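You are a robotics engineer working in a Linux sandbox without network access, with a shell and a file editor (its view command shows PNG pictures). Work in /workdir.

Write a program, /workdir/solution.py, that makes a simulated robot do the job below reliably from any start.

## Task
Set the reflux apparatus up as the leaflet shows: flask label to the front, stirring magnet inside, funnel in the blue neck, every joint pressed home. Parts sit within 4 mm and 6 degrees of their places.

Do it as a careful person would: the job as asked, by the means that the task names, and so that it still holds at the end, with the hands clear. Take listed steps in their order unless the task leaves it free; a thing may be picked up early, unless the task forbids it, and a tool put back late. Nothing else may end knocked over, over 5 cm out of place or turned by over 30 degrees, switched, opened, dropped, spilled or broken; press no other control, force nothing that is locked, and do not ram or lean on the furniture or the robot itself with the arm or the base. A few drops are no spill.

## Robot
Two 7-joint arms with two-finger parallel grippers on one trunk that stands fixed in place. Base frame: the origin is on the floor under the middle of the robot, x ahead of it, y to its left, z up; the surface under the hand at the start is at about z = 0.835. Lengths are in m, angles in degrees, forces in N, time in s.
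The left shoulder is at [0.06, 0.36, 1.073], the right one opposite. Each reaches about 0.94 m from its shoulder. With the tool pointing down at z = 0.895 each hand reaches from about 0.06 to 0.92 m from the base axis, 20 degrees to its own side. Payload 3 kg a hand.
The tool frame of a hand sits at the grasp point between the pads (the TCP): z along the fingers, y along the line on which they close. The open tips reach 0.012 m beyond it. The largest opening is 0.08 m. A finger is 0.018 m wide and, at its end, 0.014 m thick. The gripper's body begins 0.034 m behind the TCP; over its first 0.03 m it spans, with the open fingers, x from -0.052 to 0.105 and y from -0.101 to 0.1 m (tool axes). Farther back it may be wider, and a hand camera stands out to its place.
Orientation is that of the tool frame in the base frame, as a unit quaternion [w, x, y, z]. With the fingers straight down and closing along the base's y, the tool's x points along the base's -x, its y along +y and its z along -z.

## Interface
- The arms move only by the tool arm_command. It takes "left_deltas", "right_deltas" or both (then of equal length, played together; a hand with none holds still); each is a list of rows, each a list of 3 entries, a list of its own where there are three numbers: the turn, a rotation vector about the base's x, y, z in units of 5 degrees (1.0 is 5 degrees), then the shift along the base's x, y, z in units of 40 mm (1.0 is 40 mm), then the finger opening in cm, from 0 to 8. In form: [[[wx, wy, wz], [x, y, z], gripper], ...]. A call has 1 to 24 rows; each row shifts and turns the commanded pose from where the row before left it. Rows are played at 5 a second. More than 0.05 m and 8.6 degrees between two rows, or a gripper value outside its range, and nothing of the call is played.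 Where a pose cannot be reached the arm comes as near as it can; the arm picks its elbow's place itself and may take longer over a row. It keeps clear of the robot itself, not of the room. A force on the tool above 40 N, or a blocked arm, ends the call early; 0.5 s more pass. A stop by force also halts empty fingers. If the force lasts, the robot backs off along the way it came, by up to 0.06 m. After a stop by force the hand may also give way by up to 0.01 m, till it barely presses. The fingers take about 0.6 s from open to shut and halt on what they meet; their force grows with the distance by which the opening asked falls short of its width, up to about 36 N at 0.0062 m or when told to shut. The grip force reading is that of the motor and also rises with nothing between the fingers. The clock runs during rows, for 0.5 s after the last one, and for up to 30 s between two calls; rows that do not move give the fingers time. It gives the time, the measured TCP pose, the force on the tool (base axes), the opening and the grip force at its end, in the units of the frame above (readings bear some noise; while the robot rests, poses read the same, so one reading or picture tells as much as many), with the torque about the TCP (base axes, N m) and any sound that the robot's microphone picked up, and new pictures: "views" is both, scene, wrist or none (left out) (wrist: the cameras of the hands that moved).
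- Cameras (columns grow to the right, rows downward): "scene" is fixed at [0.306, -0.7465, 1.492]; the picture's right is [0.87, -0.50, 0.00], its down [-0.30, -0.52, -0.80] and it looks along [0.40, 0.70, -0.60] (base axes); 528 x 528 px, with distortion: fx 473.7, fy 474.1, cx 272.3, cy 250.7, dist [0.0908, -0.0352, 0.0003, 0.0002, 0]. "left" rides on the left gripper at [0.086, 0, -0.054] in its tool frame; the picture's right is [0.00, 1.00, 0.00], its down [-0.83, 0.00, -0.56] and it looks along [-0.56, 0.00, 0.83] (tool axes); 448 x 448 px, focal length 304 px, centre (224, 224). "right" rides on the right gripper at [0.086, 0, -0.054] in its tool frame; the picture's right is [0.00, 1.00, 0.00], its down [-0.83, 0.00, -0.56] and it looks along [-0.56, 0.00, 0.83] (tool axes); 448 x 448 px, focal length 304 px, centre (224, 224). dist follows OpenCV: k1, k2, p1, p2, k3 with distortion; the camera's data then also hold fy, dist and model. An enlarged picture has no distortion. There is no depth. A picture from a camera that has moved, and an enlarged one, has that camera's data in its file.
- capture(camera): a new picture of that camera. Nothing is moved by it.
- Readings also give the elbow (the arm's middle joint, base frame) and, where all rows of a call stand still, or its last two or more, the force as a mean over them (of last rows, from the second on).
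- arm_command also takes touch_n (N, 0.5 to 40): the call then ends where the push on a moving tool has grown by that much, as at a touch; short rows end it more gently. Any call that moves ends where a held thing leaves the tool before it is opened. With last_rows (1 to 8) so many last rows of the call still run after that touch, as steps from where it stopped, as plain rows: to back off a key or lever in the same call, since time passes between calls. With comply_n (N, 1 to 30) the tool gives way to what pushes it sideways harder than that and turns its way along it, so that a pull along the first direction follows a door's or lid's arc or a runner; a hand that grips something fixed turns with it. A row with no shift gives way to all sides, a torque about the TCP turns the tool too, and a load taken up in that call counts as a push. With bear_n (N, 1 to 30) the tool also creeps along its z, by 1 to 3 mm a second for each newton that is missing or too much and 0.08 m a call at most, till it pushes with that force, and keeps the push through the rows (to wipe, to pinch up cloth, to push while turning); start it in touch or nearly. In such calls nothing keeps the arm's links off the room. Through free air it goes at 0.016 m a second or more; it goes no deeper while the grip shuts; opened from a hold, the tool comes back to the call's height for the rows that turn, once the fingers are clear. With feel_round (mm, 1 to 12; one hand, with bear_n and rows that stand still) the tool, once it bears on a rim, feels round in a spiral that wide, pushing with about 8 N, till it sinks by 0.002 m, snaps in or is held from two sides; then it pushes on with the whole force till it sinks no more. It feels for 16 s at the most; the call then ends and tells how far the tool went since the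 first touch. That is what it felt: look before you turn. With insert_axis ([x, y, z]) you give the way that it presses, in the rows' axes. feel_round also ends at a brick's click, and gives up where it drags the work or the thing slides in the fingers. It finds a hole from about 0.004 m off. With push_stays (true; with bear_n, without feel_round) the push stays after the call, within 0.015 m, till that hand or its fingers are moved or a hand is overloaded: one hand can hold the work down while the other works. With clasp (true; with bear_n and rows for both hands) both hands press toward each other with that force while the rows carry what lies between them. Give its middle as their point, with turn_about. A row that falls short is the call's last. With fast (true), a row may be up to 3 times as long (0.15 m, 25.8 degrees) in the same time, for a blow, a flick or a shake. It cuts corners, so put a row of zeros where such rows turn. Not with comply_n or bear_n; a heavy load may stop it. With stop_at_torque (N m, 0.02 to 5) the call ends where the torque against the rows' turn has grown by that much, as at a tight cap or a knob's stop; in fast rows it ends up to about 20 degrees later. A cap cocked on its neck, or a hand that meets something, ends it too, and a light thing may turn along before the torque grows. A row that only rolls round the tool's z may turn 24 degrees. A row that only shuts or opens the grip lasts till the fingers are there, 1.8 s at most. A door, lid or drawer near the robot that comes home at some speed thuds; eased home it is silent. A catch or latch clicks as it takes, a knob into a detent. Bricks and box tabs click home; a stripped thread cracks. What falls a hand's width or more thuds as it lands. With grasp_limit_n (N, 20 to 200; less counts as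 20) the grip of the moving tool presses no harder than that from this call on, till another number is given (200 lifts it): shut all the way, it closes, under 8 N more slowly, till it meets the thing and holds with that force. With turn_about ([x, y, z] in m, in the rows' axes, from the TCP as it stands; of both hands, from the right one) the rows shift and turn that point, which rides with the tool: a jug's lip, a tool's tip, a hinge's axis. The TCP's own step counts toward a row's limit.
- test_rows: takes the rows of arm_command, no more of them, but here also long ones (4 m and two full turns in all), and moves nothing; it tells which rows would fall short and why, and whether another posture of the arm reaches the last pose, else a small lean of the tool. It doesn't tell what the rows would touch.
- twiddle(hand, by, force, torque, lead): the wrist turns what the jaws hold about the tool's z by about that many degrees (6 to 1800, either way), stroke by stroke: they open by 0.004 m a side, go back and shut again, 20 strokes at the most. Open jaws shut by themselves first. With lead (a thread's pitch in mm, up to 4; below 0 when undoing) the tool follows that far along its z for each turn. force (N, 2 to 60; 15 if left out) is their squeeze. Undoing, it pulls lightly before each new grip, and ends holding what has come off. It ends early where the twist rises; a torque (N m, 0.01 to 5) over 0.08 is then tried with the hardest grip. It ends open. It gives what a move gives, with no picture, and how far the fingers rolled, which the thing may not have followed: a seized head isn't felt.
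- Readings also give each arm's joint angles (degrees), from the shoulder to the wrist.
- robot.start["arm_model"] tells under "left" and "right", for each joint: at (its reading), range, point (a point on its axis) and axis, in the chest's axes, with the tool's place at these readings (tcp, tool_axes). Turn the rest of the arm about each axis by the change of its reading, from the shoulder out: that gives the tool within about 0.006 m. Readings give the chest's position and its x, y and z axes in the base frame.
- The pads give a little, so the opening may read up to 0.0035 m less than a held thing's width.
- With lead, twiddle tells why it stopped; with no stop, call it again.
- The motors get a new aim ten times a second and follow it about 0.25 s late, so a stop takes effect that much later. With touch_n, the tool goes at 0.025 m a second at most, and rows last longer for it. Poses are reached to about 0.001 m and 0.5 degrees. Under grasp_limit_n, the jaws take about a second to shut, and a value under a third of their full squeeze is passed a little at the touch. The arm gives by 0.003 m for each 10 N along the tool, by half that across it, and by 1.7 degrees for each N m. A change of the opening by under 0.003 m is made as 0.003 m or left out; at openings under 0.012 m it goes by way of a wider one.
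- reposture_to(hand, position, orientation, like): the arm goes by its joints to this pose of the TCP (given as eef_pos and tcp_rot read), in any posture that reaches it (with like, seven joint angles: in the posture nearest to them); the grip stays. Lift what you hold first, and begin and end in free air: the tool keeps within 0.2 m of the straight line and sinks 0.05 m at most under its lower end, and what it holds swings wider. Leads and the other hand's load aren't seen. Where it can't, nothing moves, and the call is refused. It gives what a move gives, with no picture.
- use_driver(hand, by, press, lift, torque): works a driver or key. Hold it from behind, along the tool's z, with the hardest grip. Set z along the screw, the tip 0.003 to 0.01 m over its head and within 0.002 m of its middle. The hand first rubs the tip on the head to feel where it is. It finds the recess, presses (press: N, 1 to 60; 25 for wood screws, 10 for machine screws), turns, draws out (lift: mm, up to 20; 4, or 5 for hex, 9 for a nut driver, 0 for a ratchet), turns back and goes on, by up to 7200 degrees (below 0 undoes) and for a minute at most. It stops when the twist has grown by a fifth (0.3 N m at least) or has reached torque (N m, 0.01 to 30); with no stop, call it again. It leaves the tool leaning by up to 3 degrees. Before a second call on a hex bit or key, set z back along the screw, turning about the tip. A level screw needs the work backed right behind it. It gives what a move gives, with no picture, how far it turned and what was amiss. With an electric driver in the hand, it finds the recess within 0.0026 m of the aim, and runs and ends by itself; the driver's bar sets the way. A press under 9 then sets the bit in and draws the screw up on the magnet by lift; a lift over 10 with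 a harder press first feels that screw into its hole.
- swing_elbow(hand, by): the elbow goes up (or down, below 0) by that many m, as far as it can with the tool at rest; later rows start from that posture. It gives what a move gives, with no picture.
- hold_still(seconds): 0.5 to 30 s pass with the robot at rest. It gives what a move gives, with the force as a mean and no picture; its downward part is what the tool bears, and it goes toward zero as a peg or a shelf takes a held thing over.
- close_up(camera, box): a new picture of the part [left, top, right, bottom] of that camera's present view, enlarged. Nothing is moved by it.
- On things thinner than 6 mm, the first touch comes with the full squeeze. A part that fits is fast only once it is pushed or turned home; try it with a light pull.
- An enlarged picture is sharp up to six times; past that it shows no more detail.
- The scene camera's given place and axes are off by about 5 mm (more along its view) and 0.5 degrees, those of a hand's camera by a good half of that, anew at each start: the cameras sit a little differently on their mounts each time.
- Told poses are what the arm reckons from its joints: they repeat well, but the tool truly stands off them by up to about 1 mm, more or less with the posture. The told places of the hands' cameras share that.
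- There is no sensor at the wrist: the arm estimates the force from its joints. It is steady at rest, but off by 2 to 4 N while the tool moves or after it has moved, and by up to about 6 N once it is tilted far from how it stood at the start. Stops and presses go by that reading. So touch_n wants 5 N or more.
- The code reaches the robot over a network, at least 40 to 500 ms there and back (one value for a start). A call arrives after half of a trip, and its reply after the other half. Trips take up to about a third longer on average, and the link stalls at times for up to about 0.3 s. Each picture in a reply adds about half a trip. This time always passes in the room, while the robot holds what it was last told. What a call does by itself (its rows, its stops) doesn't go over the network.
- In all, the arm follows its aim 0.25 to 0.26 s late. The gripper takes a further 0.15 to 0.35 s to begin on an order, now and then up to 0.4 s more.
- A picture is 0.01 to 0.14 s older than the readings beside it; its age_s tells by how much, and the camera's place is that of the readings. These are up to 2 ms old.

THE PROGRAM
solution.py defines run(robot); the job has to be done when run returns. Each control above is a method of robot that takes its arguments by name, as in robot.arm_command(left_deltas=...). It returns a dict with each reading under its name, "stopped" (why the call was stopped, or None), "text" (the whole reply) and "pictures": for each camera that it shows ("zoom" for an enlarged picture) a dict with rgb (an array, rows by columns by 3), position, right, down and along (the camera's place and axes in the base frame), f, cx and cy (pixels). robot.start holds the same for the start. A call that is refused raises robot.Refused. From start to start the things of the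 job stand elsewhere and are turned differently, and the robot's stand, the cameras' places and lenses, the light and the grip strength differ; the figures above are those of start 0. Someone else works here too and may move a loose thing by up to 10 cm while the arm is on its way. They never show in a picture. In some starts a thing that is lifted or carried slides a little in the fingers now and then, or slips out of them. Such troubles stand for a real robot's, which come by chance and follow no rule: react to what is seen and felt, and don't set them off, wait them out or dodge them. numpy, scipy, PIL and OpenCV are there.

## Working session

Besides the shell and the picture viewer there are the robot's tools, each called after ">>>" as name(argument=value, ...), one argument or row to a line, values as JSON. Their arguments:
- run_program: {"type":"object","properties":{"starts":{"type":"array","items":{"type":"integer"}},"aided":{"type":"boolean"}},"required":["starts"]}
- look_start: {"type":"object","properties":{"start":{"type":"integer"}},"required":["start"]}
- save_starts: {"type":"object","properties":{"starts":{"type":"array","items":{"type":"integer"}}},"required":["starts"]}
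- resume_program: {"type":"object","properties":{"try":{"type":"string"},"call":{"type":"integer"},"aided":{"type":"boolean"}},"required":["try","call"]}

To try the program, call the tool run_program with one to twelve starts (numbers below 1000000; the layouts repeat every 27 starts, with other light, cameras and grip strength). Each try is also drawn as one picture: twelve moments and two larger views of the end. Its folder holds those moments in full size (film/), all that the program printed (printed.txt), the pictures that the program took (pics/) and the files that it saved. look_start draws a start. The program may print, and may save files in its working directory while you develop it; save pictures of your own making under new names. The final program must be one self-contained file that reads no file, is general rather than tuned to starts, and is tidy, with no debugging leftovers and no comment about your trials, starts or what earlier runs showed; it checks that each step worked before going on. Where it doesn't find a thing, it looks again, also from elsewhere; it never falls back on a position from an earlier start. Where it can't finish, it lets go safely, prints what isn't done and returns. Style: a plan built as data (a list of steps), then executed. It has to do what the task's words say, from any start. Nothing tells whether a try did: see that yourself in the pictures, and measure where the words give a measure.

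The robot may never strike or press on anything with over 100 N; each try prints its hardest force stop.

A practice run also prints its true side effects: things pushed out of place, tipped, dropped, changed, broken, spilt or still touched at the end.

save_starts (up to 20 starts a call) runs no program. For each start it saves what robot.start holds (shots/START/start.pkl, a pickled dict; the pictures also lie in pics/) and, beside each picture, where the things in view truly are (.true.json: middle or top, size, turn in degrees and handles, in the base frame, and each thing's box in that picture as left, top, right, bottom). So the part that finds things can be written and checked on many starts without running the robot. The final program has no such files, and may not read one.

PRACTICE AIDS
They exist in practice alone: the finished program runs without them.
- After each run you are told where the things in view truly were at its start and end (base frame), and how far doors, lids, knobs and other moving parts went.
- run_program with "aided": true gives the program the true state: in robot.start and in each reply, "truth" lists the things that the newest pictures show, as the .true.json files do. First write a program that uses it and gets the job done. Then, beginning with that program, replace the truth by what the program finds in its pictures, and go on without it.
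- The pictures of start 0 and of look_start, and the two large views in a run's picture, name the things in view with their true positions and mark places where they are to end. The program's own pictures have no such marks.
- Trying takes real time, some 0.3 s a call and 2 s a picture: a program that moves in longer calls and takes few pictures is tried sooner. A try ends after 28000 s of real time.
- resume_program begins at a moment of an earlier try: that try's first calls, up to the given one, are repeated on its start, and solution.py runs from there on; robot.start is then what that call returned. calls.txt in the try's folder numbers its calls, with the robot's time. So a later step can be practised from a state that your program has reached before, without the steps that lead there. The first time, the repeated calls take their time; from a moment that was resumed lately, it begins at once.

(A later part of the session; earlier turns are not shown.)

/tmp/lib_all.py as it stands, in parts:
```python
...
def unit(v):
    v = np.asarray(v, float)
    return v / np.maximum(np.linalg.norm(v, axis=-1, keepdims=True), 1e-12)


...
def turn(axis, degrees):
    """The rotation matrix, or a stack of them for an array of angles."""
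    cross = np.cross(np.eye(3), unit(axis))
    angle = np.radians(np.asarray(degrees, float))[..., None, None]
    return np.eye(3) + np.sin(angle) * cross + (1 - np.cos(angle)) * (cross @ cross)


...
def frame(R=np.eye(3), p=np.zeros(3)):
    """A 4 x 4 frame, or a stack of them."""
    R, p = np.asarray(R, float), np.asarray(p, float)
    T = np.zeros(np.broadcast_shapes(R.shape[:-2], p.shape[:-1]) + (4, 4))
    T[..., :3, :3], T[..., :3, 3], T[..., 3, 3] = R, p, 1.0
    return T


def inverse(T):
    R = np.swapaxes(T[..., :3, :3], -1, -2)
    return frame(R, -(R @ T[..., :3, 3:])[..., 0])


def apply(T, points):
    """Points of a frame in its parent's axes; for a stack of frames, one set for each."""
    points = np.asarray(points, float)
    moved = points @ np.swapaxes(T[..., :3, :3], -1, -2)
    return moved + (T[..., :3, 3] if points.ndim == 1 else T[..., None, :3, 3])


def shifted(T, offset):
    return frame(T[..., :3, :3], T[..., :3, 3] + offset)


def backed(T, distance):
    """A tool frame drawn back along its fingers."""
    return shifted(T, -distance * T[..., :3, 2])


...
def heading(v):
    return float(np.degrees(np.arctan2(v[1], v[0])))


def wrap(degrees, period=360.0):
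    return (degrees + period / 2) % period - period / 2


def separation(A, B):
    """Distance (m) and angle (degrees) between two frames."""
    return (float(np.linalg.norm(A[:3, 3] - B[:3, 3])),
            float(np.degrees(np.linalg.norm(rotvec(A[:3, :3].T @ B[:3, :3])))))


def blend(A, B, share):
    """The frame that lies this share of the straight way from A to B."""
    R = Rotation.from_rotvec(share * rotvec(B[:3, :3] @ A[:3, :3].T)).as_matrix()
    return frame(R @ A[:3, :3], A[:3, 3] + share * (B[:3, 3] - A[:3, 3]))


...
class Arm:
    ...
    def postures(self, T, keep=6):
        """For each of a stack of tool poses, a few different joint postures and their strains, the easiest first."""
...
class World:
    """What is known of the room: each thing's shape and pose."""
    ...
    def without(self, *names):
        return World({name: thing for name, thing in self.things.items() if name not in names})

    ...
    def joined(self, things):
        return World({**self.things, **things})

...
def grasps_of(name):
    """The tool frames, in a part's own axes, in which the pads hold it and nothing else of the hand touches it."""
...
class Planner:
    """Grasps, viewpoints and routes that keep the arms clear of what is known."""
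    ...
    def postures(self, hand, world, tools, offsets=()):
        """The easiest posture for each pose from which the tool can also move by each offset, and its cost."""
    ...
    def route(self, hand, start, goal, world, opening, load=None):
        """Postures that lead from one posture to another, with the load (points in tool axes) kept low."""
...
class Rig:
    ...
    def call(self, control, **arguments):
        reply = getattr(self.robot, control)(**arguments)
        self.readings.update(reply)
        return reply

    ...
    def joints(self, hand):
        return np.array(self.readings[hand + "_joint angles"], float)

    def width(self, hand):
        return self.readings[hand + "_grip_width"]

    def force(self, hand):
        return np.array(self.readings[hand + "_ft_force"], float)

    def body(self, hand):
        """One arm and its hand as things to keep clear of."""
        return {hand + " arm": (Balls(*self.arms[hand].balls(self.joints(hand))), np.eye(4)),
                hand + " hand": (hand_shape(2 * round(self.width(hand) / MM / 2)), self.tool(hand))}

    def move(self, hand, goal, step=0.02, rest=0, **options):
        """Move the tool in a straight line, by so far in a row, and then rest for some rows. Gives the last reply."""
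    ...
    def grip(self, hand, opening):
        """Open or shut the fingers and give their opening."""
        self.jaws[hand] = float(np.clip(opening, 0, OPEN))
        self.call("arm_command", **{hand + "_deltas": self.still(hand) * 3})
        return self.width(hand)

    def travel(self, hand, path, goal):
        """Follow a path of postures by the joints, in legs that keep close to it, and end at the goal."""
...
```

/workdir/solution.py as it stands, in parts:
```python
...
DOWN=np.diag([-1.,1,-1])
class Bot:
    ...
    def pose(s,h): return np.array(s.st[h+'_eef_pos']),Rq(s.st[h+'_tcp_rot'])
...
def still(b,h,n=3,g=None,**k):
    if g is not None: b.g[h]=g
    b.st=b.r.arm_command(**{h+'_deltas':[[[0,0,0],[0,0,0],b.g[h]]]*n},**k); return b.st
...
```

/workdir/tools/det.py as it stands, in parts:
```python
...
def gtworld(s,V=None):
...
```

```bash
cd /workdir; cat src/g_plan.py; cat tools/dev.py tools/det.py tools/plan.py
```

```text
# ---------------------------------------------------------------- planning

SLIM, WIDE = 8 * MM, 20 * MM
HOVER = 0.07
TRUNK = {"trunk": (Shape().box((-200, -200, 0), (200, 200, 1600), NOTHING), np.eye(4))}

# One way to hold a part at a pose. key is the same for grasps that the part's symmetry makes alike;
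# away leads from the tool's pose to where the open hand comes from, and rise to where the part is free.
Hold = collections.namedtuple("Hold", "cost hand key grasp width opening tool q away rise")
Grasps = collections.namedtuple("Grasps", "frames widths costs keys")


@functools.cache
def grasps_of(name):
    """The tool frames, in a part's own axes, in which the pads hold it and nothing else of the hand touches it."""
    part, rows = PARTS[name], []
    rolls = np.arange(22.5, 360, 45) if name == "stopper" else np.arange(0.0, 360, 15)
    pitches = (60, 75, 90, 105, 120) if name == "magnet" else (0, 15, 30, 45, 60, 75, 90, 105)
    for kind, ((point, radius), pitch, flip, depth) in enumerate(
            itertools.product(part.grips, pitches, (0, 180), (0, 3, 6))):
        if (pitch == 0 and flip) or (depth > 0 and radius > 0.014 and name != "dial"):
            continue
        R = turn(EZ, rolls) @ turn(EY, pitch) @ DOWN @ turn(EZ, flip)
        lever = np.linalg.norm(point - part.shape.middle)
        cost = 0.04 * depth + 2.0 * lever * (name != "thermometer") + 0.3 * (np.hypot(*point[:2]) > 0) + 0.002 * pitch
        rows += [(frame(r, point - r[:, 2] * (PAD + depth * MM)), 2 * radius, cost,
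                  (kind, roll % part.period if part.period else 0)) for r, roll in zip(R, rolls)]
    frames, widths, costs, keys = zip(*rows)
    alone = World().plus(name, np.eye(4))
    frames, widths, costs = np.array(frames), np.array(widths), np.array(costs)
    fits = np.flatnonzero(alone.hand_gap(frames, widths + 3 * MM) > 0.4 * MM)
    return Grasps(frames[fits], widths[fits], costs[fits], [keys[k] for k in fits])


def chosen(grasps, keys):
    picked = [k for k, key in enumerate(grasps.keys) if key in keys]
    return Grasps(*(column[picked] for column in grasps[:3]), [grasps.keys[k] for k in picked])


def as_held(name, grasp, width):
    """A grasp that the hand has, turned in each way that the part's symmetry allows."""
    period = PARTS[name].period or 10
    frames = frame(turn(EZ, np.arange(0, 360, period))) @ grasp
    return Grasps(frames, np.full(len(frames), width), np.zeros(len(frames)), [None] * len(frames))


def best_pair(first, second):
    """The cheapest two holds, one of each list, that are the same grasp of the same hand."""
    best = {(hold.hand, hold.key): hold for hold in reversed(second)}
    pairs = [(hold, best[hold.hand, hold.key]) for hold in first if (hold.hand, hold.key) in best]
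    return min(pairs, key=lambda pair: pair[0].cost + pair[1].cost, default=None)


class Planner:
    """Grasps, viewpoints and routes that keep the arms clear of what is known."""

    def __init__(self, arms):
        self.arms = arms
        self.rng = np.random.default_rng(2)

    def arm_gap(self, hand, q, world):
        centres, radii = self.arms[hand].balls(q)
        return world.clearance(centres, radii, 0.04)

    def postures(self, hand, world, tools, offsets=()):
        """The easiest posture for each pose from which the tool can also move by each offset, and its cost."""
        arm = self.arms[hand]
        q, cost = arm.postures(tools, 4)
        for offset in (None, *offsets):
            n, k = np.nonzero(np.isfinite(cost))
            there, strain = q[n, k], 0
            if offset is not None:
                there, strain = arm.follow(there, shifted(tools[n], np.broadcast_to(offset, (len(tools), 3))[n]))
            gap = self.arm_gap(hand, there, world)
            cost[n, k] += np.where(gap > 8 * MM, 0.4 * strain + 0.3 * ramp(gap, 0.04, 0.008), np.inf)
        best = cost.argmin(1)
        return q[np.arange(len(q)), best], cost.min(1)

    def holds(self, name, T, grasps, world, rise, hands=HANDS):
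        """The ways to hold a part at a pose and to raise it from there, the cheapest first."""
        world = world.without(name)
        above, with_part = world.without("counter"), world.plus(name, T)
        tools = T @ grasps.frames
        k = np.flatnonzero(tools[:, 2, 2] < 0.3)
        k = k[World({"counter": world.things["counter"]}).hand_gap(tools[k], grasps.widths[k] + WIDE) > 1.5 * MM]
        gap = np.full(len(k), 0.02)
        for height in np.linspace(0, rise, 2 + int(rise / 0.035)):
            gap = np.minimum(gap, above.hand_gap(shifted(tools[k], height * EZ), grasps.widths[k] + SLIM))
            k, gap = k[gap > 1.2 * MM], gap[gap > 1.2 * MM]
        away, opening = np.zeros((len(k), 3)), np.zeros(len(k))
        for margin, upward in itertools.product((WIDE, SLIM), (False, True)):
            todo = np.flatnonzero(opening == 0)
            way = HOVER * (np.tile(EZ, (len(k), 1)) if upward else -tools[k, :3, 2])
            for share in (0, 0.3, 0.65, 1):
                free = with_part.hand_gap(shifted(tools[k[todo]], share * way[todo]), grasps.widths[k[todo]] + margin)
                todo = todo[free > (np.minimum(gap[todo], 3 * MM) - 0.1 * MM if margin == WIDE and share == 0
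                                    else 3 * MM if margin == WIDE else 1.2 * MM)
                            - 1.5 * MM * (tools[k[todo], 2, 3] < TABLE + 0.03) * (share == 0)]
            away[todo], opening[todo] = way[todo], grasps.widths[k[todo]] + margin
        k, gap, away, opening = (column[opening > 0] for column in (k, gap, away, opening))
        base = grasps.costs[k] + 0.8 * ramp(gap, 0.012, 0.001) ** 2 + 0.15 * (opening < grasps.widths[k] + WIDE)
        holds = []
        for hand in hands if len(k) else ():
            q, cost = self.postures(hand, world, tools[k], (away, rise * EZ))
            holds += [Hold(base[i] + 0.6 * cost[i], hand, grasps.keys[k[i]], grasps.frames[k[i]], grasps.widths[k[i]],
                           opening[i], tools[k[i]], q[i], away[i], rise) for i in np.flatnonzero(np.isfinite(cost))]
        return sorted(holds, key=lambda hold: hold.cost)

    def spots(self, name, T, world, keep_off):
        """Poses in which to put a part down on the counter with room around it, the handiest first."""
        part, room = PARTS[name], world.pose("racks")[:3, 3]
        roll = angle_about(T[:3, 2], axes_from(T[:3, 2], EZ)[:, 0], T[:3, 0]) if part.period == 360 else 0
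        lying = axes_from(turn(EY, part.lying) @ EZ, EZ) @ turn(EZ, {"stopper": 22.5}.get(name, roll))
        if name in ("funnel", "condenser"):
            lying = axes_from(EX, EZ) @ turn(EZ, 90 if roll > 0 else -90)
        stands = name in ("flask", "sleeve")
        turns = turn(EZ, np.arange(0, 360, 30))[:, None] @ np.array([lying, np.eye(3)][:1 + stands])
        turns = turns.reshape(-1, 3, 3)
        skin = part.shape.skin(0.008)
        heights = room[2] - (turns @ part.shape.skin(0.003).T)[:, 2].min(1)
        places = room[:2] + grid(-0.04, 0.33, -0.14, 0.7, 0.03)
        others = world.without(name, "counter")
        places = places[others.clearance(np.c_[places, np.full(len(places), TABLE + 0.012)][:, None], cap=0.05) > 0.035]
        origins = np.c_[-(turns @ (part.shape.middle * EZ))[:, :2], heights]
        poses = frame(turns, np.c_[places, np.zeros(len(places))][:, None] + origins).reshape(-1, 4, 4)
        points = apply(poses, skin[::1 + len(skin) // 120])
        gap = others.joined(keep_off).clearance(points, cap=0.06)
        inside = (points[..., :2].min(1) - room[:2] - (COUNTER_FRONT, COUNTER_END)).min(1)
        middles = apply(poses, part.shape.middle)
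        cost = (ramp(gap, 0.06, 0.015) + ramp(inside, 0.06, 0.02) + 3 * np.maximum(middles[:, 0] - 0.66, 0)
                + 1.5 * np.maximum(abs(middles[:, 1]) - 0.3, 0) + 0.1 * self.rng.random(len(poses)))
        order = [k for k in np.argsort(cost) if gap[k] > 0.015 and inside[k] > 0.02]
        uses, picked = collections.Counter(), []
        for k in order:
            if uses[k % len(turns)] < 3 and all(np.linalg.norm(middles[k] - middles[j]) > 0.08
                                                for j in picked if (j - k) % len(turns) == 0):
                uses[k % len(turns)] += 1
                picked.append(k)
        return [(poses[k], cost[k]) for k in picked]

    def relay(self, name, T, picks, seats, world, keep_off):
        """A hold and a spot to put the part down at, from where it can best go on to one of the seats."""
        grasps, best, found = grasps_of(name), (np.inf, None, None), 0
        now, then = (chosen(grasps, list(dict.fromkeys(hold.key for hold in holds))[:40]) for holds in (picks, seats))
        for pose, cost in self.spots(name, T, world, keep_off):
            if cost > best[0] or found >= 5:
                break
            first = best_pair(picks, self.holds(name, pose, now, world, 0.05))
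            if first:
                second = best_pair(self.holds(name, pose, then, world, 0.05), seats)
                found += second is not None
                cost += sum(hold.cost for hold in first) + (sum(hold.cost for hold in second) if second else 20)
                best = min(best, (cost, first[0], pose), key=lambda option: option[0])
        return best

    def viewpoints(self, hand, points, world, screens, distances, elevations):
        """Tool poses from which the hand's camera sees the points: costs, bearings, poses and postures."""
        target, cameras, bearings, costs = np.mean(points, 0), [], [], []
        for bearing, elevation in itertools.product(range(0, 360, 15), elevations):
            R = turn(EZ, bearing) @ turn(EY, elevation) @ axes_from(EX, -EY)
            eye = target - distances[0] * R[:, 2]
            hidden = np.mean(first_hits(screens.values(), eye, unit(points - eye))
                             < np.linalg.norm(points - eye, axis=1) - 4 * MM)
            behind = target + R[:, 2] * (target[2] - TABLE) / -R[2, 2]
            glare = not on_counter(world, behind) or np.min(first_hits(
                [world.things[name] for name in ("leaflet", "balance", "racks")], target, R[None, :, 2])) < 9
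            if hidden < 0.5:
                for distance, roll in itertools.product(distances, (0, 45, -45, 90, -90, 135, -135, 180)):
                    cameras.append(frame(R @ turn(EZ, roll), target - distance * R[:, 2]))
                    bearings.append(bearing)
                    costs.append(4 * hidden + 0.5 * glare + 2 * (distance - distances[0]))
        tools = np.reshape(cameras, (-1, 4, 4)) @ inverse(MOUNT)
        gap = world.hand_gap(tools, 0.08)
        k = np.flatnonzero(gap > 0.018)
        q, strain = self.postures(hand, world, tools[k])
        fine = np.isfinite(strain)
        return (np.array(costs)[k] + strain)[fine], np.array(bearings)[k][fine], tools[k][fine], q[fine]

    def view_sets(self, hand, q_now, points, world, screens, distances=(0.24, 0.31), elevations=(20, 35, 50)):
        """Pairs of viewpoints that look from well apart, the best first."""
        costs, bearings, tools, q = self.viewpoints(hand, points, world, screens, distances, elevations)
        k = np.argsort(costs + 0.002 * abs(q - q_now).max(1))[:400]
        costs, bearings, tools, q = costs[k], bearings[k], tools[k], q[k]
        apart = abs(np.sin(np.radians(bearings[:, None] - bearings)))
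        total = (costs[:, None] + costs + 2.5 * (1 - apart) + 0.004 * abs(q[:, None] - q).max(2)
                 + 0.002 * abs(q - q_now).max(1)[:, None] + np.where(apart < 0.45, np.inf, 0))
        pairs = []
        while len(pairs) < 6 and total.size and np.isfinite(total.min()):
            i, j = np.unravel_index(total.argmin(), total.shape)
            pairs.append([(tools[i], q[i]), (tools[j], q[j])])
            total[np.ix_(abs(q - q[i]).max(1) < 40, abs(q - q[j]).max(1) < 40)] = np.inf
        return pairs

    def route(self, hand, start, goal, world, opening, load=None):
        """Postures that lead from one posture to another, with the load (points in tool axes) kept low."""
        arm = self.arms[hand]
        point = np.zeros(3) if load is None else load.mean(0)
        ends = apply(arm.pose(np.array([start, goal])), point)
        s = np.linspace(0, 1, int(np.clip(abs(goal - start).max() / 4 + np.linalg.norm(ends[1] - ends[0]) / 0.02, 8, 70)))
        arch = np.minimum(np.sin(np.pi * s) * 1.8, 1)[:, None]
        eased = (s * s * (3 - 2 * s))[:, None]

        def gaps(q):
            tools = arm.pose(q)
            gap = np.minimum(world.hand_gap(tools, opening), self.arm_gap(hand, q, world.without("trunk")))
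            return gap if load is None else np.minimum(gap, world.clearance(apply(tools, load), cap=0.02))

        first, last = gaps(np.array([start, goal])) - 2.5 * MM
        best = (-np.inf, None)
        bulges = [(0, 0, lift) for lift in (0, 0.03, 0.06, 0.1)]
        bulges += [(-back, side, lift) for lift in (0, 0.05, 0.1, 0.16, 0.24) for back in (0, 0.08, 0.16)
                   for side in (0, 0.08 * SIDE[hand], -0.08 * SIDE[hand]) if back or side or lift > 0.1]
        for k, bulge in enumerate(bulges + list(self.rng.uniform((-0.25, -0.2, 0), (0.05, 0.2, 0.3), (80, 3)))):
            swing = self.rng.standard_normal(7) * (0, 0, 20, 0, 35, 25, 35) * (k >= len(bulges))
            share = eased if k else s[:, None]
            q = start + (goal - start) * share + np.sin(np.pi * s)[:, None] * swing
            q = arm.nudge(q, point, ends[0] + (ends[1] - ends[0]) * share + arch * bulge)
            q[0], q[-1] = start, goal
            if abs(np.diff(q, axis=0)).max() > 20:
                continue
            run = np.r_[0, np.cumsum(np.linalg.norm(np.diff(apply(arm.pose(q), point), axis=0), axis=1))]
            need = np.minimum(0.017, np.minimum(first + 0.15 * run, last + 0.15 * (run[-1] - run)))
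            spare = (gaps(q) - need).min()
            if spare >= 0:
                return q
            best = max(best, (spare, q), key=lambda option: option[0])
        return best[1] if best[0] > -6 * MM else None


def first_hits(things, eye, rays):
    """The distance along each ray to the first of the placed shapes."""
    return np.min([shape.cast(apply(inverse(T), eye), rays @ T[:3, :3])[0] for shape, T in things]
                  + [np.full(len(rays), 9.0)], 0)


def on_counter(world, point):
    x, y = point[:2] - world.pose("racks")[:2, 3]
    return COUNTER_FRONT < x < 0.5 and COUNTER_END < y < 1.2
import sys,glob,pickle,os,time
sys.path.insert(0,'/workdir/tools')
_src=''.join(open(f).read() for f in sorted(glob.glob('/workdir/src/*.py')))
open('/tmp/lib_all.py','w').write(_src)
exec(compile(_src,'/tmp/lib_all.py','exec'))
from PIL import Image
np.set_printoptions(precision=3,suppress=True,linewidth=200)
def overlay(view,items,scale=1,others=()):
    im=cv2.resize(view.rgb,None,fx=scale,fy=scale,interpolation=cv2.INTER_CUBIC)
    for shape,T in items:
        d=np.linalg.norm(T[:3,3]-view.eye)
        p,u,n,a,b=visible_edges(shape,T,view,max(5*d/view.f/scale,0.0003),others)
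        for q in u: cv2.circle(im,(int((q[0]*scale-.5)*16),int((q[1]*scale-.5)*16)),12,(255,0,255),-1,cv2.LINE_AA,4)
    return im
def tile(ims,cols,out='/tmp/m.png',size=None):
    if size: ims=[cv2.resize(i,(size,int(size*i.shape[0]/i.shape[1])),interpolation=cv2.INTER_AREA) for i in ims]
    w=max(i.shape[1] for i in ims);h=max(i.shape[0] for i in ims)
    m=np.zeros((h*((len(ims)+cols-1)//cols),w*cols,3),np.uint8)
    for k,i in enumerate(ims): m[k//cols*h:k//cols*h+i.shape[0],k%cols*w:k%cols*w+i.shape[1]]=i
    Image.fromarray(m).save(out)
def load(s):
    return pickle.load(open(sorted(glob.glob(f'/workdir/runs/00[78]_start{s}/survey.pkl'))[-1],'rb'))
def truths(D):
    T={}
    for v in D:
        for t in v.get('truth') or []: T[t['name']]=t
    return T
_MOUNT=frame(np.array([[0,1,0],[-.8267,0,-.5626],[-.5626,0,.8267]]).T,[0.086,0,-0.054])
def calview(s,v,_C={}):
    if not _C: _C.update(pickle.load(open('/workdir/tools/cal12.pkl','rb')))
    c=_C[s];k=int(v['cam']=='left'); w=View(v);w.told=frame(w.told_axes,v['position'])
    R=w.told[:3,:3]@Rotation.from_rotvec(c['rot'][k]*1e-3).as_matrix()
    P=(w.told@inverse(_MOUNT))[:3,3]-c['off'][k]+(k-.5)*c['lr']*1e-3+[0,0,0.00075]
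    w.pose=frame(R,P-R@c['pc'][k]); return w
def unwrap(view,T,zr,rr,k=6):
    z=T[:3,2];mid=T[:3,3]+z*np.mean(zr)*MM;s=unit(np.cross(z,view.eye-mid))
    Z,Rr=np.meshgrid(np.arange(zr[0]*k,zr[1]*k)/k+.5/k,np.arange(-rr*k,rr*k)/k+.5/k)
    im=sample(view.rgb,view.project(T[:3,3]+Z[...,None]*MM*z+Rr[...,None]*MM*s)[0]).copy()
    for a in range(0,zr[1],5):
        x=int((a-zr[0])*k); cv2.line(im,(x,0),(x,8 if a%10 else 14),(255,255,0),1)
        if a%10==0:
            cv2.putText(im,str(a),(x+2,24),0,0.4,(255,255,0),1)
        for r in range(-(rr//5)*5,rr,5): im[int((r+rr)*k),min(x,im.shape[1]-1)]=(255,0,255); im[int((r+rr)*k)-1,min(x,im.shape[1]-1)]=(255,0,255)
    cv2.putText(im,'%.0f'%angle_between(z,view.eye-mid),(2,im.shape[0]-4),0,0.4,(0,255,255),1)
    return im
def edge_score(shape,cases,step=0.0015):
    tot=0;n=0
    for views,T in cases:
        e=EdgeProfiles(shape,T,views,T[:3,3],0.5*MM,step,())
        tot+=np.sqrt(e.raw[:,e.BINS]*e.strength[:,e.BINS]).sum();n+=len(e.raw)
    return tot/n
def tune(make,P,cases,keys=None,rounds=3,span=(1.5,0.6,0.3),step=0.0015,**kw):
    for r in range(rounds):
        sh=make(**P)
        F=[fit_pose(sh,T,views,**kw) for views,T in cases]
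        cases[:]=[(c[0],f.pose) for c,f in zip(cases,F)]
        print('q',np.array([f.quality for f in F]))
        for k in keys or P:
            ds=np.linspace(-span[r],span[r],7)
            sc=[edge_score(make(**{**P,k:P[k]+d}),cases,step) for d in ds]
            P[k]=round(float(P[k]+ds[int(np.argmax(sc))]),2)
        print(P,flush=True)
    return P
def upright(t):
    return frame(turn(EZ,t['yaw']-90),[t['centre'][0],t['centre'][1],t['foot_top_z'][0]])
def tri(views,px):
    A=np.zeros((3,3));b=np.zeros(3)
    for v,u in zip(views,px):
        d=v.rays(np.array(u,float));M=np.eye(3)-np.outer(d,d);A+=M;b+=M@v.eye
    return np.linalg.solve(A,b)
def rectify(view,z,x0,x1,y0,y1,res=0.001):
    Y,X=np.meshgrid(np.arange(y1,y0,-res)-res/2,np.arange(x1,x0,-res)-res/2)
    u,d=view.project(np.stack([X,Y,0*X+z],-1))
    im=sample(view.rgb,u).astype(float); im[(u<0).any(-1)|(u>view.size).any(-1)|(d<0)]=np.nan
    return im
def sample(image, pixels):
    """Bilinear values of an image at a two-dimensional array of pixel coordinates."""
    pixels = (pixels - 0.5).astype(np.float32)
    return cv2.remap(image, pixels[..., 0], pixels[..., 1], cv2.INTER_LINEAR, borderMode=cv2.BORDER_REPLICATE)


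exec(open('/workdir/tools/dev.py').read())
TN={'block':'heating block','flask':'three-neck flask','condenser':'coil condenser','funnel':'dropping funnel','drying tube':'drying tube','thermometer':'stem thermometer','bung':'vented bung','stopper':'funnel stopper','sleeve':'rubber sleeve','adaptor':'thermometer adaptor','dial':'dial thermometer','magnet':'stirring magnet'}
def sviews(s):
    D=load(s);V=[]
    for v in D:
        if v['tag']=='survey':
            w=calview(s,v); w.screens=[(hand_shape(80,False),w.pose@inverse(MOUNT))]; V.append(w)
    return D,V
def gtworld(s,V=None):
    W=World();p=f'/tmp/room{s}.pkl'
    if not os.path.exists(p):
        V=V or sviews(s)[1];S=Search(V,W);r=S.racks().pose
        for n,sh in FURNITURE.items(): W.things[n]=(sh,r)
        pickle.dump((r,S.leaflet().pose),open(p,'wb'))
    r,l=pickle.load(open(p,'rb'))
    for n,sh in FURNITURE.items(): W.things[n]=(sh,r)
    W.things['leaflet']=(LEAFLET,l)
    return W,pickle.load(open(f'/workdir/tools/gt{s}.pkl','rb'))
def perr(n,P,G):
    part=PARTS[n];ends=np.array(part.shape.bounds)*EZ
    e=np.linalg.norm(apply(P,ends)-apply(G,ends),axis=1).max()*1e3
    if n=='magnet': e=min(e,np.linalg.norm(apply(P,ends[::-1])-apply(G,ends),axis=1).max()*1e3)
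    r=abs(wrap(angle_about(G[:3,2],G[:3,0],P[:3,0]),part.period)) if part.period else 0
    return e,r
def detect(s,only=None):
    D,V=sviews(s);W,G=gtworld(s,V);t0=time.time();out='%d'%s
    S=Search(V,W)
    for n in PARTS:
        t1=time.time()
        if only and n not in only: W.put(n,G[n]);S.explain(n);continue
        if n=='block': f=S.block();m=f.quality
        else: f,m=S.part(n)
        if m>0: W.put(n,f.pose);S.explain(n)
        e,r=perr(n,f.pose,G[n])
        out+=' %s%s q%.2f m%.2f e%.1f%s %.0fs;'%('!!' if e>4 or (r>15 and PARTS[n].period==360) else '',n[:4],f.quality,m,e,' r%.0f'%r if r>3 else '',time.time()-t1)
    print(out,flush=True)
    pickle.dump({n:T for n,(sh,T) in W.things.items()},open(f'/tmp/world{s}.pkl','wb'))
    return W,V,S
if __name__=='__main__':
    for s in sys.argv[1:]:
        if s.isdigit(): W,V,S=detect(int(s),[n for n in PARTS if n[:4] in sys.argv])
__name__='x'
exec(open('/workdir/tools/det.py').read())
ORDER=['flask','dial','magnet','adaptor','sleeve','thermometer','funnel','stopper','condenser','drying tube','bung']
def start_of(s): return pickle.load(open(f'/workdir/shots/{s}/start.pkl','rb'))
def sim(s,X,Y):
    W,G=gtworld(s);st=start_of(s);P=Planner({h:Arm(st,h) for h in HANDS})
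    for n,T in G.items(): W.put(n,T)
    room=W.pose('racks')[:3,3]
    W.put('block',frame(turn(EZ,180),room+[X,Y,0]));out='%d (%.2f %.2f)'%(s,*W.pose('block')[:2,3])
    for n in ORDER:
        t0=time.time();part=PARTS[n];seat=W.pose(part.host)@part.seat
        if n=='magnet': seat=W.pose('flask')@frame(axes_from(EY,EZ),[0,0,.145])
        g=grasps_of(n);T=W.pose(n)
        if not part.period: T=frame(axes_from(T[:3,2],EZ),T[:3,3])
        seats=P.holds(n,seat,g,W,part.dip+.02);picks=P.holds(n,T,g,W,.06)
        pr=best_pair(picks,seats)
        def d(h): return '%s%d/%.1f'%(h.hand[0],angle_between(h.tool[:3,2],-EZ),h.cost)
        out+=' | %s '%n[:4]
        if pr: out+=d(pr[0])+'>'+d(pr[1])
        if not seats: out+='NOSEAT'
        elif not picks: out+='NOPICK'
        elif not pr or pr[0].cost+pr[1].cost>2.5:
            c,h,pose=P.relay(n,T,picks,seats,W,{});out+=' RELAY %.1f'%c
        out+=' %.0fs'%(time.time()-t0)
        W.put(n,seat if n!='magnet' else W.pose('flask')@frame(p=[0,0,.02]))
    print(out,flush=True)
if 'X' in sys.argv:
    X,Y=map(float,sys.argv[sys.argv.index('X')+1:])
    for s in sys.argv[1:sys.argv.index('X')]: sim(int(s),X,Y)
```

View /workdir/start0/pics/000_scene.png

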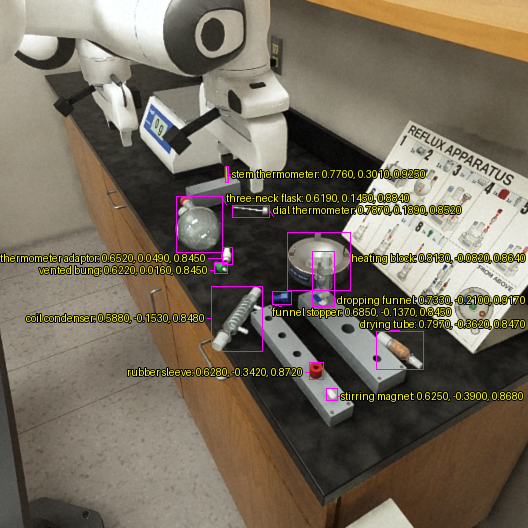

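```bash
cd /workdir; ls runs; ls runs/009_start11; cat solution.py; cat tools/base.py; head -30 runs/009_start11/calls.txt; nproc; free -m
```

```text
002_start0
003_start0
004_start0
005_start0
005_start16
005_start8
006_start0
007_start0
007_start1
007_start10
007_start11
007_start2
007_start3
007_start4
007_start5
007_start6
007_start7
007_start8
007_start9
008_start11
009_start11
010_start11
011_start11
calls.txt
film
film.png
pics
printed.txt
solution.py
import numpy as np
from scipy.spatial.transform import Rotation as Rot
def Rq(q): return Rot.from_quat([q[1],q[2],q[3],q[0]]).as_matrix()
def rv(v): return Rot.from_rotvec(np.radians(v)).as_matrix()
DOWN=np.diag([-1.,1,-1])
class Bot:
    def __init__(s,robot):
        s.r=robot; s.st=robot.start; s.g={'left':8.,'right':8.}
    def pose(s,h): return np.array(s.st[h+'_eef_pos']),Rq(s.st[h+'_tcp_rot'])
    def rows(s,h,p,R,g=None,step=0.04,ang=8,frm=None):
        p0,R0=frm or s.pose(h)
        if R is None: R=R0
        w=np.degrees(Rot.from_matrix(R@R0.T).as_rotvec()); d=np.array(p)-p0
        n=int(max(1,np.ceil(np.linalg.norm(d)/step),np.ceil(np.linalg.norm(w)/ang)))
        if g is not None: s.g[h]=g
        return [[list(map(float,w/n/5)),list(map(float,d/n/0.04)),float(s.g[h])] for _ in range(n)]
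    def play(s,h,rows,**k):
        for i in range(0,len(rows),24):
            s.st=s.r.arm_command(**{h+'_deltas':rows[i:i+24]},**k)
            if s.st['stopped']: print('STOP',s.st['stopped']); break
        return s.st
    def go(s,h,p,R=None,g=None,step=0.04,ang=8,**k):
        return s.play(h,s.rows(h,p,R,g,step,ang),**k)
CAMP=np.array([0.086,0,-0.054]); 
def proj(pic,P):
    d=np.asarray(P,float)-pic['position']; z=d@pic['along']
    return np.stack([pic['cx']+pic['f']*(d@pic['right'])/z,pic['cy']+pic['f']*(d@pic['down'])/z],-1)
def viewpose(target,dist,az,el):
    # camera looks at target heading az, el below horizontal
    R=rv([0,0,az])@rv([0,el-56,0])@DOWN
    al=R@np.array([-0.5626,0,0.8267])
    c=np.array(target)-dist*al
    return c-R@CAMP,R
def zoom(b,cam,P,size):
    pic=b.pic[cam]
    u=proj(pic,P); d=(np.array(P)-pic['position'])@pic['along']; s=max(37,size/2*pic['f']/d)
    n=pic['rgb'].shape[0]
    u=np.clip(u,s,n-s)
    return b.r.close_up(camera=cam,box=[int(u[0]-s),int(u[1]-s),int(u[0]+s),int(u[1]+s)])
def rep(b,h,tag=''):
    s=b.st; print(tag,np.round(np.array(s[h+'_eef_pos'])*1000,1),'F',s[h+'_ft_force'],'M',s[h+'_moment'],'w',s[h+'_grip_width'],s[h+'_finger_force'],s['stopped'] or '',[l for l in s['text'].split('\n') if 'sound' in l.lower() or 'heard' in l.lower()] or '')
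def still(b,h,n=3,g=None,**k):
    if g is not None: b.g[h]=g
    b.st=b.r.arm_command(**{h+'_deltas':[[[0,0,0],[0,0,0],b.g[h]]]*n},**k); return b.st
def truth(b,name=None):
    r=b.r.capture(camera='scene')
    T={t['name']:t for t in r['truth']}
    if name: print(T.get(name))
    return T
def look(b,h,P,size=0.2):
    b.pic={h:b.r.capture(camera=h)['pictures'][h]}; zoom(b,h,P,size)
def heard(b):
    return {k:v for k,v in b.st.items() if not k.startswith(('left','right','chest')) and k not in('stopped','text','time','truth','pictures','arm_model')}
def run(robot):
    b=Bot(robot); h='left'; b.g[h]=0; rep(b,h)
    p,R=b.pose(h); b.go(h,p+[0,0,0.06],R,step=0.02)
    R=rv([0,0,82])@R; c=np.array([0.66,-0.03,0.835])
    b.go(h,c+[0,0,0.2],R,step=0.02); b.go(h,c+[0,0,0.133],R,step=0.01); still(b,h); rep(b,h); c[:2]=b.pose(h)[0][:2]
    still(b,h,5,6); b.go(h,c+[0,0,.28],R); b.go(h,[0.45,0.35,1.15],DOWN,g=8);truth(b,'three-neck flask')
    h='right'
    # magnet: held from above across its ends is too long; take across width and drop
    m=np.array([0.625,-0.39,0.868]); R=rv([0,0,90])@DOWN
    b.go(h,m+[0,0,0.1],R,g=3); b.go(h,m+[0,0,0.0085],R,step=0.02); still(b,h,6,0); rep(b,h,'magnet')
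    b.go(h,m+[0,0,0.22],R); b.go(h,c+[0,0,0.255],R); b.go(h,c+[0,0,0.158],R,step=0.02); still(b,h,6,2); rep(b,h); print(heard(b), b.st['text'][:150])
    b.go(h,c+[0,0,0.3],R); f=np.array([0.735,-0.21,0.835]); b.go(h,f+[0,0,0.25],DOWN,g=4); truth(b,'stirring magnet'); truth(b,'dropping funnel')
    b.go(h,f+[0,0,0.146],DOWN,step=0.02); still(b,h,6,0); rep(b,h,'funnel')
    b.go(h,f+[0,0,0.29],DOWN); n=c+[0,0.038,0]; R=rv([0,0,40])@DOWN
    b.go(h,n+[0,0,0.29],R); b.go(h,n+[0,0,0.27],R); still(b,h); rep(b,h); truth(b,'dropping funnel')
    for z in (264,260,254,248,246,244,243,242,241,240,239,238,237,236,235):
        b.go(h,n+[0,0,z/1000],R); e=heard(b); still(b,h); rep(b,h,str(z)+str(e or '')+str(heard(b) or ''))
        if b.st[h+'_ft_force'][2]>22: break
    truth(b,'dropping funnel')
    p=b.pose(h)[0]; b.go(h,p,R); still(b,h);rep(b,h,'rest')
    for a in (36,32,20):
        b.go(h,p,rv([0,0,a])@DOWN); still(b,h); rep(b,h,'twist%d'%a); print(truth(b)['dropping funnel']['yaw'],truth(b)['three-neck flask']['yaw'])
    for z in (3,6,9,14):
        b.go(h,p+[0,0,z/1000]); still(b,h); rep(b,h,'up')
    truth(b,'dropping funnel');truth(b,'three-neck flask')
    b.go(h,p,step=0.003); still(b,h,5,5); b.go(h,p+[0,0,0.05])
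import numpy as np
from scipy.spatial.transform import Rotation as Rot
def Rq(q): return Rot.from_quat([q[1],q[2],q[3],q[0]]).as_matrix()
def rv(v): return Rot.from_rotvec(np.radians(v)).as_matrix()
DOWN=np.diag([-1.,1,-1])
class Bot:
    def __init__(s,robot):
        s.r=robot; s.st=robot.start; s.g={'left':8.,'right':8.}
    def pose(s,h): return np.array(s.st[h+'_eef_pos']),Rq(s.st[h+'_tcp_rot'])
    def rows(s,h,p,R,g=None,step=0.04,ang=8,frm=None):
        p0,R0=frm or s.pose(h)
        if R is None: R=R0
        w=np.degrees(Rot.from_matrix(R@R0.T).as_rotvec()); d=np.array(p)-p0
        n=int(max(1,np.ceil(np.linalg.norm(d)/step),np.ceil(np.linalg.norm(w)/ang)))
        if g is not None: s.g[h]=g
        return [[list(map(float,w/n/5)),list(map(float,d/n/0.04)),float(s.g[h])] for _ in range(n)]
    def play(s,h,rows,**k):
        for i in range(0,len(rows),24):
            s.st=s.r.arm_command(**{h+'_deltas':rows[i:i+24]},**k)
            if s.st['stopped']: print('STOP',s.st['stopped']); break
        return s.st
    def go(s,h,p,R=None,g=None,step=0.04,ang=8,**k):
        return s.play(h,s.rows(h,p,R,g,step,ang),**k)
CAMP=np.array([0.086,0,-0.054]); 
def proj(pic,P):
    d=np.asarray(P,float)-pic['position']; z=d@pic['along']
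    return np.stack([pic['cx']+pic['f']*(d@pic['right'])/z,pic['cy']+pic['f']*(d@pic['down'])/z],-1)
def viewpose(target,dist,az,el):
    # camera looks at target heading az, el below horizontal
    R=rv([0,0,az])@rv([0,el-56,0])@DOWN
    al=R@np.array([-0.5626,0,0.8267])
    c=np.array(target)-dist*al
    return c-R@CAMP,R
def zoom(b,cam,P,size):
    pic=b.pic[cam]
    u=proj(pic,P); d=(np.array(P)-pic['position'])@pic['along']; s=max(37,size/2*pic['f']/d)
    n=pic['rgb'].shape[0]
    u=np.clip(u,s,n-s)
    return b.r.close_up(camera=cam,box=[int(u[0]-s),int(u[1]-s),int(u[0]+s),int(u[1]+s)])
1 1.7 s arm_command
2 3.9 s arm_command
3 5.8 s arm_command
4 8.4 s arm_command
5 12.7 s arm_command
6 15.2 s arm_command
7 16.9 s arm_command
8 20.1 s arm_command
9 20.4 s capture
10 23.5 s arm_command
11 25.3 s arm_command
12 27.8 s arm_command
13 29.1 s arm_command
14 30.5 s arm_command
15 33.9 s arm_command
16 35.5 s arm_command
17 36.7 s arm_command
18 38.3 s arm_command
19 39.6 s arm_command
20 41.2 s arm_command
21 42.3 s arm_command
22 43.7 s arm_command
23 44.7 s arm_command
24 46.2 s arm_command
25 47.4 s arm_command
26 48.8 s arm_command
27 49.9 s arm_command
28 51.3 s arm_command
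29 52.4 s arm_command
30 53.8 s arm_command
2
               total        used        free      shared  buff/cache   available
Mem:            3984         321        3177          13         706        3663
Swap:              0           0           0
```

```bash
cd /workdir; mkdir -p exp; cat > tools/build.py <<'E'
#!/usr/bin/env python3
"""build.py [tail files...]: solution.py = src/*.py + tails"""
import glob,sys
s=''.join(open(f).read() for f in sorted(glob.glob('/workdir/src/*.py')))
for t in sys.argv[1:]: s+='\n\n'+open(t).read()
open('/workdir/solution.py','w').write(s)
compile(s,'solution.py','exec'); print(len(s.splitlines()),'lines')
E
cat > exp/common.py <<'E'
import os,time,pickle
np.set_printoptions(precision=3,suppress=True,linewidth=200)
def rep(rig,h,tag=''):
    T=rig.tool(h);r=rig.readings
    print('%.1f'%r['time'],tag,(T[:3,3]*1e3).round(1),'err',((T[:3,3]-rig.aim[h][:3,3])*1e3).round(1),'%.2f'%separation(T,rig.aim[h])[1],'F',rig.force(h),'M',r[h+'_moment'],'w',rig.width(h),r.get('stopped') or '',flush=True)
def truth(rig,*names):
    r=rig.robot.capture(camera='scene');T={t['name']:t for t in r['truth']}
    for n in names:
        for k in T:
            if n in k: print('  T',k,T[k]['centre'],T[k].get('yaw'))
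    return T
E
python3 -W ignore - <<'E'
__name__='x'
exec(open('/workdir/tools/det.py').read())
W,G=gtworld(0)
print(W.pose('racks')[:3,3])
for n,T in G.items(): print(n,T[:3,3],T[:3,2],heading(T[:3,0]))
open('/workdir/exp/gt0.py','w').write('GT=%r\n'%{n:T.round(5).tolist() for n,T in {**G,'racks':W.pose('racks'),'leaflet':W.pose('leaflet')}.items()})
E
cat > exp/e1.py <<'E'
def run(robot):
    import socket
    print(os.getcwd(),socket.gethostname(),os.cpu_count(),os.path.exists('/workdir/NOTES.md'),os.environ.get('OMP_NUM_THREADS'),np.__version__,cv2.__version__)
    t=time.time();c=time.process_time();g=grasps_of('funnel');print('bench',time.time()-t,time.process_time()-c)
    rig=Rig(robot);P=Planner(rig.arms);W=World()
    for n,sh in FURNITURE.items(): W.things[n]=(sh,np.array(GT['racks']))
    W.things['leaflet']=(LEAFLET,np.array(GT['leaflet']))
    for n in PARTS: W.put(n,np.array(GT[n]))
    def go(h,T,opening=0.08):
        w=W.joined(rig.body(OTHER[h])).joined(TRUNK)
        q,c=P.postures(h,w.without('trunk'),T[None]);print('cost',c,q[0])
        path=P.route(h,rig.joints(h),q[0],w,opening);print('path',len(path))
        rig.travel(h,path,T);rep(rig,h,'travel');print('  q',rig.joints(h)-q[0], rig.readings['text'][:100])
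        rig.call('arm_command',**{h+'_deltas':rig.still(h)*2});rep(rig,h,'still')
        print('  q',rig.joints(h)-q[0])
    go('left',frame(DOWN,[0.4,0.42,1.2]))
    h='right'
    go(h,frame(turn(EZ,90)@turn(EY,-60)@DOWN,[0.55,-0.1,1.1]))
    rig.move(h,shifted(rig.aim[h],[0,0.1,0]));rep(rig,h);print(rig.joints(h))
    rig.move(h,shifted(rig.aim[h],[0,-0.1,0]));rep(rig,h);print(rig.joints(h))
    B=W.pose('block')
    a=min((0,90,180,270),key=lambda a:abs(wrap(heading(B[:3,0])+a-150)))
    spoke=B[:3,:3]@turn(EZ,a)@EX
    R=turn(EZ,heading(spoke)-90)@DOWN
    T=frame(R,B[:3,3]+spoke*0.056+EZ*0.033)
    rig.grip(h,0.045)
    go(h,backed(T,0.08))
    rig.move(h,T,rest=1);rep(rig,h,'down');truth(rig,'block')
    rig.grip(h,0);rep(rig,h,'shut');truth(rig,'block')
    G=inverse(B)@T
    for B2 in (shifted(B,[-0.04,0.06,0]),shifted(B@frame(turn(EZ,30)),[-0.04,0.06,0]),shifted(B@frame(turn(EZ,-30)),[-0.04,0.06,0]),shifted(B@frame(turn(EZ,60)),[-0.04,0.1,0])):
        for s in np.linspace(0,1,5)[1:]:
            rig.move(h,blend(B,B2,s)@G,step=0.01);rep(rig,h,'drag')
        print('want',B2[:3,3],heading(B2[:3,0])+90);truth(rig,'block');B=B2
    rig.grip(h,0.045);rep(rig,h);truth(rig,'block');rig.move(h,backed(rig.aim[h],0.12))
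    for name,way in (('drying tube',None),('stopper',None)):
        T=W.pose(name);mid=apply(T,PARTS[name].grips[0][0]);top=mid+EZ*PARTS[name].grips[0][1]
        side=unit(np.cross(EZ,T[:3,2]));side*=1 if (side[0]>0)==(name!='stopper') else -1
        print(name,mid,side)
        tool=frame(turn(EZ,heading(side)+(90 if side[1]<0 else -90))@DOWN,top+EZ*0.012)
        rig.grip(h,0);go(h,backed(tool,0.06));truth(rig,name)
        rig.move(h,backed(tool,0.004),rest=1);rep(rig,h)
        for d in (0,1,2,3):
            rig.move(h,backed(tool,-d*MM),rest=1);rep(rig,h,'press %d'%d)
        for k in range(3):
            rig.move(h,shifted(rig.aim[h],side*0.007),step=0.004);rep(rig,h,'slide');truth(rig,name)
        rig.move(h,backed(rig.aim[h],0.08));truth(rig,name)
E
python3 tools/build.py exp/common.py exp/gt0.py exp/e1.py
```

```text
[ 0.625 -0.29   0.835]
block [ 0.815 -0.082  0.835] [0.005 0.003 1.   ] -165.97747390125167
flask [0.62  0.078 0.887] [-0.011  0.999 -0.035] -179.36521292765485
condenser [ 0.515 -0.194  0.85 ] [0.814 0.58  0.   ] 125.47916857199404
funnel [ 0.735 -0.21   0.849] [-0.002  0.001  1.   ] 179.122170363789
drying tube [ 0.804 -0.407  0.847] [-0.155  0.988 -0.001] -81.04557285190637
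thermometer [0.775 0.3   0.839] [0.015 0.016 1.   ] 179.75920658760342
bung [0.62  0.037 0.841] [ 0.095 -0.973  0.212] -83.98865062826967
stopper [ 0.672 -0.127  0.84 ] [ 0.742 -0.601  0.297] -22.145149535077284
sleeve [ 0.628 -0.341  0.863] [-0.026 -0.052  0.998] -179.04083904818685
adaptor [0.663 0.07  0.845] [-0.483 -0.875  0.008] -118.95061255508533
dial [0.751 0.219 0.855] [ 0.771 -0.635 -0.043] 143.61548619044046
magnet [ 0.625 -0.39   0.868] [-0.005 -1.     0.008] -90.13485545804178
1738 lines
```

>>> run_program(
  starts=[0],
  aided=true,
)

```text
start 0: the program crashed; ended at 90 s after 69 calls; force stops 1, the hardest at 50 N; side effects: rfx funnel is still touched; picture: runs/012_start0/film.png
truly, at the start (base frame, m): heating block middle [0.813, -0.082, 0.864], turned -76.0 degrees; stirring magnet middle [0.625, -0.39, 0.868], turned -90.0 degrees; dial thermometer middle [0.787, 0.189, 0.852], turned 51.0 degrees; three-neck flask middle [0.619, 0.145, 0.884], turned 91.0 degrees; thermometer adaptor middle [0.652, 0.049, 0.845], turned 61.0 degrees; rubber sleeve middle [0.628, -0.342, 0.872], turned -89.0 degrees; stem thermometer middle [0.776, 0.301, 0.925], turned -90.0 degrees; dropping funnel middle [0.733, -0.21, 0.917], turned -90.0 degrees; funnel stopper middle [0.685, -0.137, 0.845], turned 171.0 degrees; coil condenser middle [0.588, -0.153, 0.848], turned -55.0 degrees; drying tube middle [0.797, -0.362, 0.847], turned -81.0 degrees; vented bung middle [0.622, 0.016, 0.845], turned 96.0 degrees
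truly, at the end (base frame, m): heating block middle [0.775, 0.02, 0.864], turned -20.0 degrees; stirring magnet middle [0.625, -0.39, 0.868], turned -90.0 degrees; dial thermometer middle [0.787, 0.189, 0.852], turned 51.0 degrees; three-neck flask middle [0.619, 0.145, 0.884], turned 91.0 degrees; thermometer adaptor middle [0.652, 0.049, 0.845], turned 61.0 degrees; rubber sleeve middle [0.628, -0.342, 0.872], turned -89.0 degrees; stem thermometer middle [0.776, 0.301, 0.925], turned -90.0 degrees; dropping funnel middle [0.723, -0.198, 0.919], turned -97.0 degrees; funnel stopper middle [0.685, -0.137, 0.845], turned 171.0 degrees; coil condenser middle [0.588, -0.153, 0.848], turned -55.0 degrees; drying tube middle [0.806, -0.361, 0.847], turned 9.0 degrees; vented bung middle [0.622, 0.016, 0.845], turned 96.0 degrees; leaflet middle [1.021, -0.221, 0.968], turned -93.0 degrees; spares drawer middle [0.741, -0.104, 0.68], slid to 0.0 (shut 0.0, open 0.35)
truly, parts that move: spares drawer slides from 0 (shut) to 350 (open) mm: 0 at the start, 0 to 0 on the way, 0 at the end; bench balance tare key slides from 0 (shut) to 2 (open) mm: -0 at the start, -0 to -0 on the way, -0 at the end
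 797.3 -359.4  931. ] err [0.3 0.2 0.1] 0.24 F [ 1.1 -0.3 -0.6] M [0.01, 0.2, -0.12] w 0.0 
  q [ 0.556 -0.161 -0.84   0.217  0.681 -0.398 -0.2  ] time: 73.7
left_eef_pos: [0.3998, 0.4201, 1.2003]
left_tcp_rot: [-0.003, 0.0, 1.0, -0.001]
left_ft_f
74.7 still [ 797.1 -359.7  931. ] err [ 0.1 -0.1  0.1] 0.16 F [ 1.1 -0.1 -0.6] M [-0.01, 0.2, -0.11] w 0.0 
  q [ 0.556 -0.261 -0.84   0.217  0.681 -0.398 -0.3  ]
  T drying tube [0.797, -0.362, 0.847] -81.0
76.2  [ 796.6 -359.9  874.9] err [-0.4 -0.3 -0. ] 0.16 F [ 1.7  0.2 -0.7] M [0.04, 0.35, -0.07] w 0.0 
77.1 press 0 [ 796.9 -359.7  871.4] err [-0.1 -0.1  0.5] 0.16 F [0.6 0.3 0.3] M [0.0, 0.24, 0.01] w 0.0 
78.1 press 1 [ 796.9 -359.7  871.2] err [-0.1 -0.1  1.3] 0.16 F [0.7 0.1 1.9] M [-0.05, 0.25, 0.0] w 0.0 
79.1 press 2 [ 797.1 -359.7  871.1] err [ 0.1 -0.1  2.2] 0.16 F [0.5 0.8 3.9] M [0.05, 0.25, 0.01] w 0.0 
80.0 press 3 [ 797.6 -359.7  870.9] err [ 0.6 -0.1  3. ] 0.32 F [1.  1.3 4.6] M [-0.04, 0.27, -0.02] w 0.0 
81.0 slide [ 804.4 -358.7  871.3] err [ 0.5 -0.2  3.4] 0.16 F [ 2.2 -1.1  5.8] M [-0.06, 0.35, -0.05] w 0.0 
  T drying tube [0.801, -0.362, 0.847] 9.0
82.1 slide [ 811.1 -357.4  871.4] err [0.3 0.  3.5] 0.16 F [-0.9  0.6  6.4] M [-0.17, 0.1, -0.1] w 0.0 
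  T drying tube [0.805, -0.361, 0.847] 9.0
83.1 slide [ 817.7 -356.3  871.2] err [-0.   0.   3.3] 0.16 F [ 0.5 -0.4  5.9] M [-0.17, 0.31, -0.08] w 0.0 
  T drying tube [0.808, -0.361, 0.847] 9.0
  T drying tube [0.806, -0.361, 0.847] 9.0
stopper [ 0.693 -0.144  0.849] [-0.629 -0.777  0.   ]
cost [0.003] [ 9.27  29.697 10.998 98.427 -6.836 52.538 62.   ]
path 20
Traceback (most recent call last):
  File "solution.py", line 1732, in run
    rig.grip(h,0);go(h,backed(tool,0.06));truth(rig,name)
                  ~~^^^^^^^^^^^^^^^^^^^^^
  File "solution.py", line 1704, in go
    rig.travel(h,path,T);rep(rig,h,'travel');print('  q',rig.joints(h)-q[0], rig.readings['text'][:100])
    ~~~~~~~~~~^^^^^^^^^^
  File "solution.py", line 1639, in travel
    raise Trouble(f"the {hand} arm was stopped on its way ({reply['stopped']})")
<run_path>.Trouble: the right arm was stopped on its way (stopped (right hand): the force on the tool passed its limit at 50 N (the readings are from after the stop); the commanded pose is now the measured one)
```

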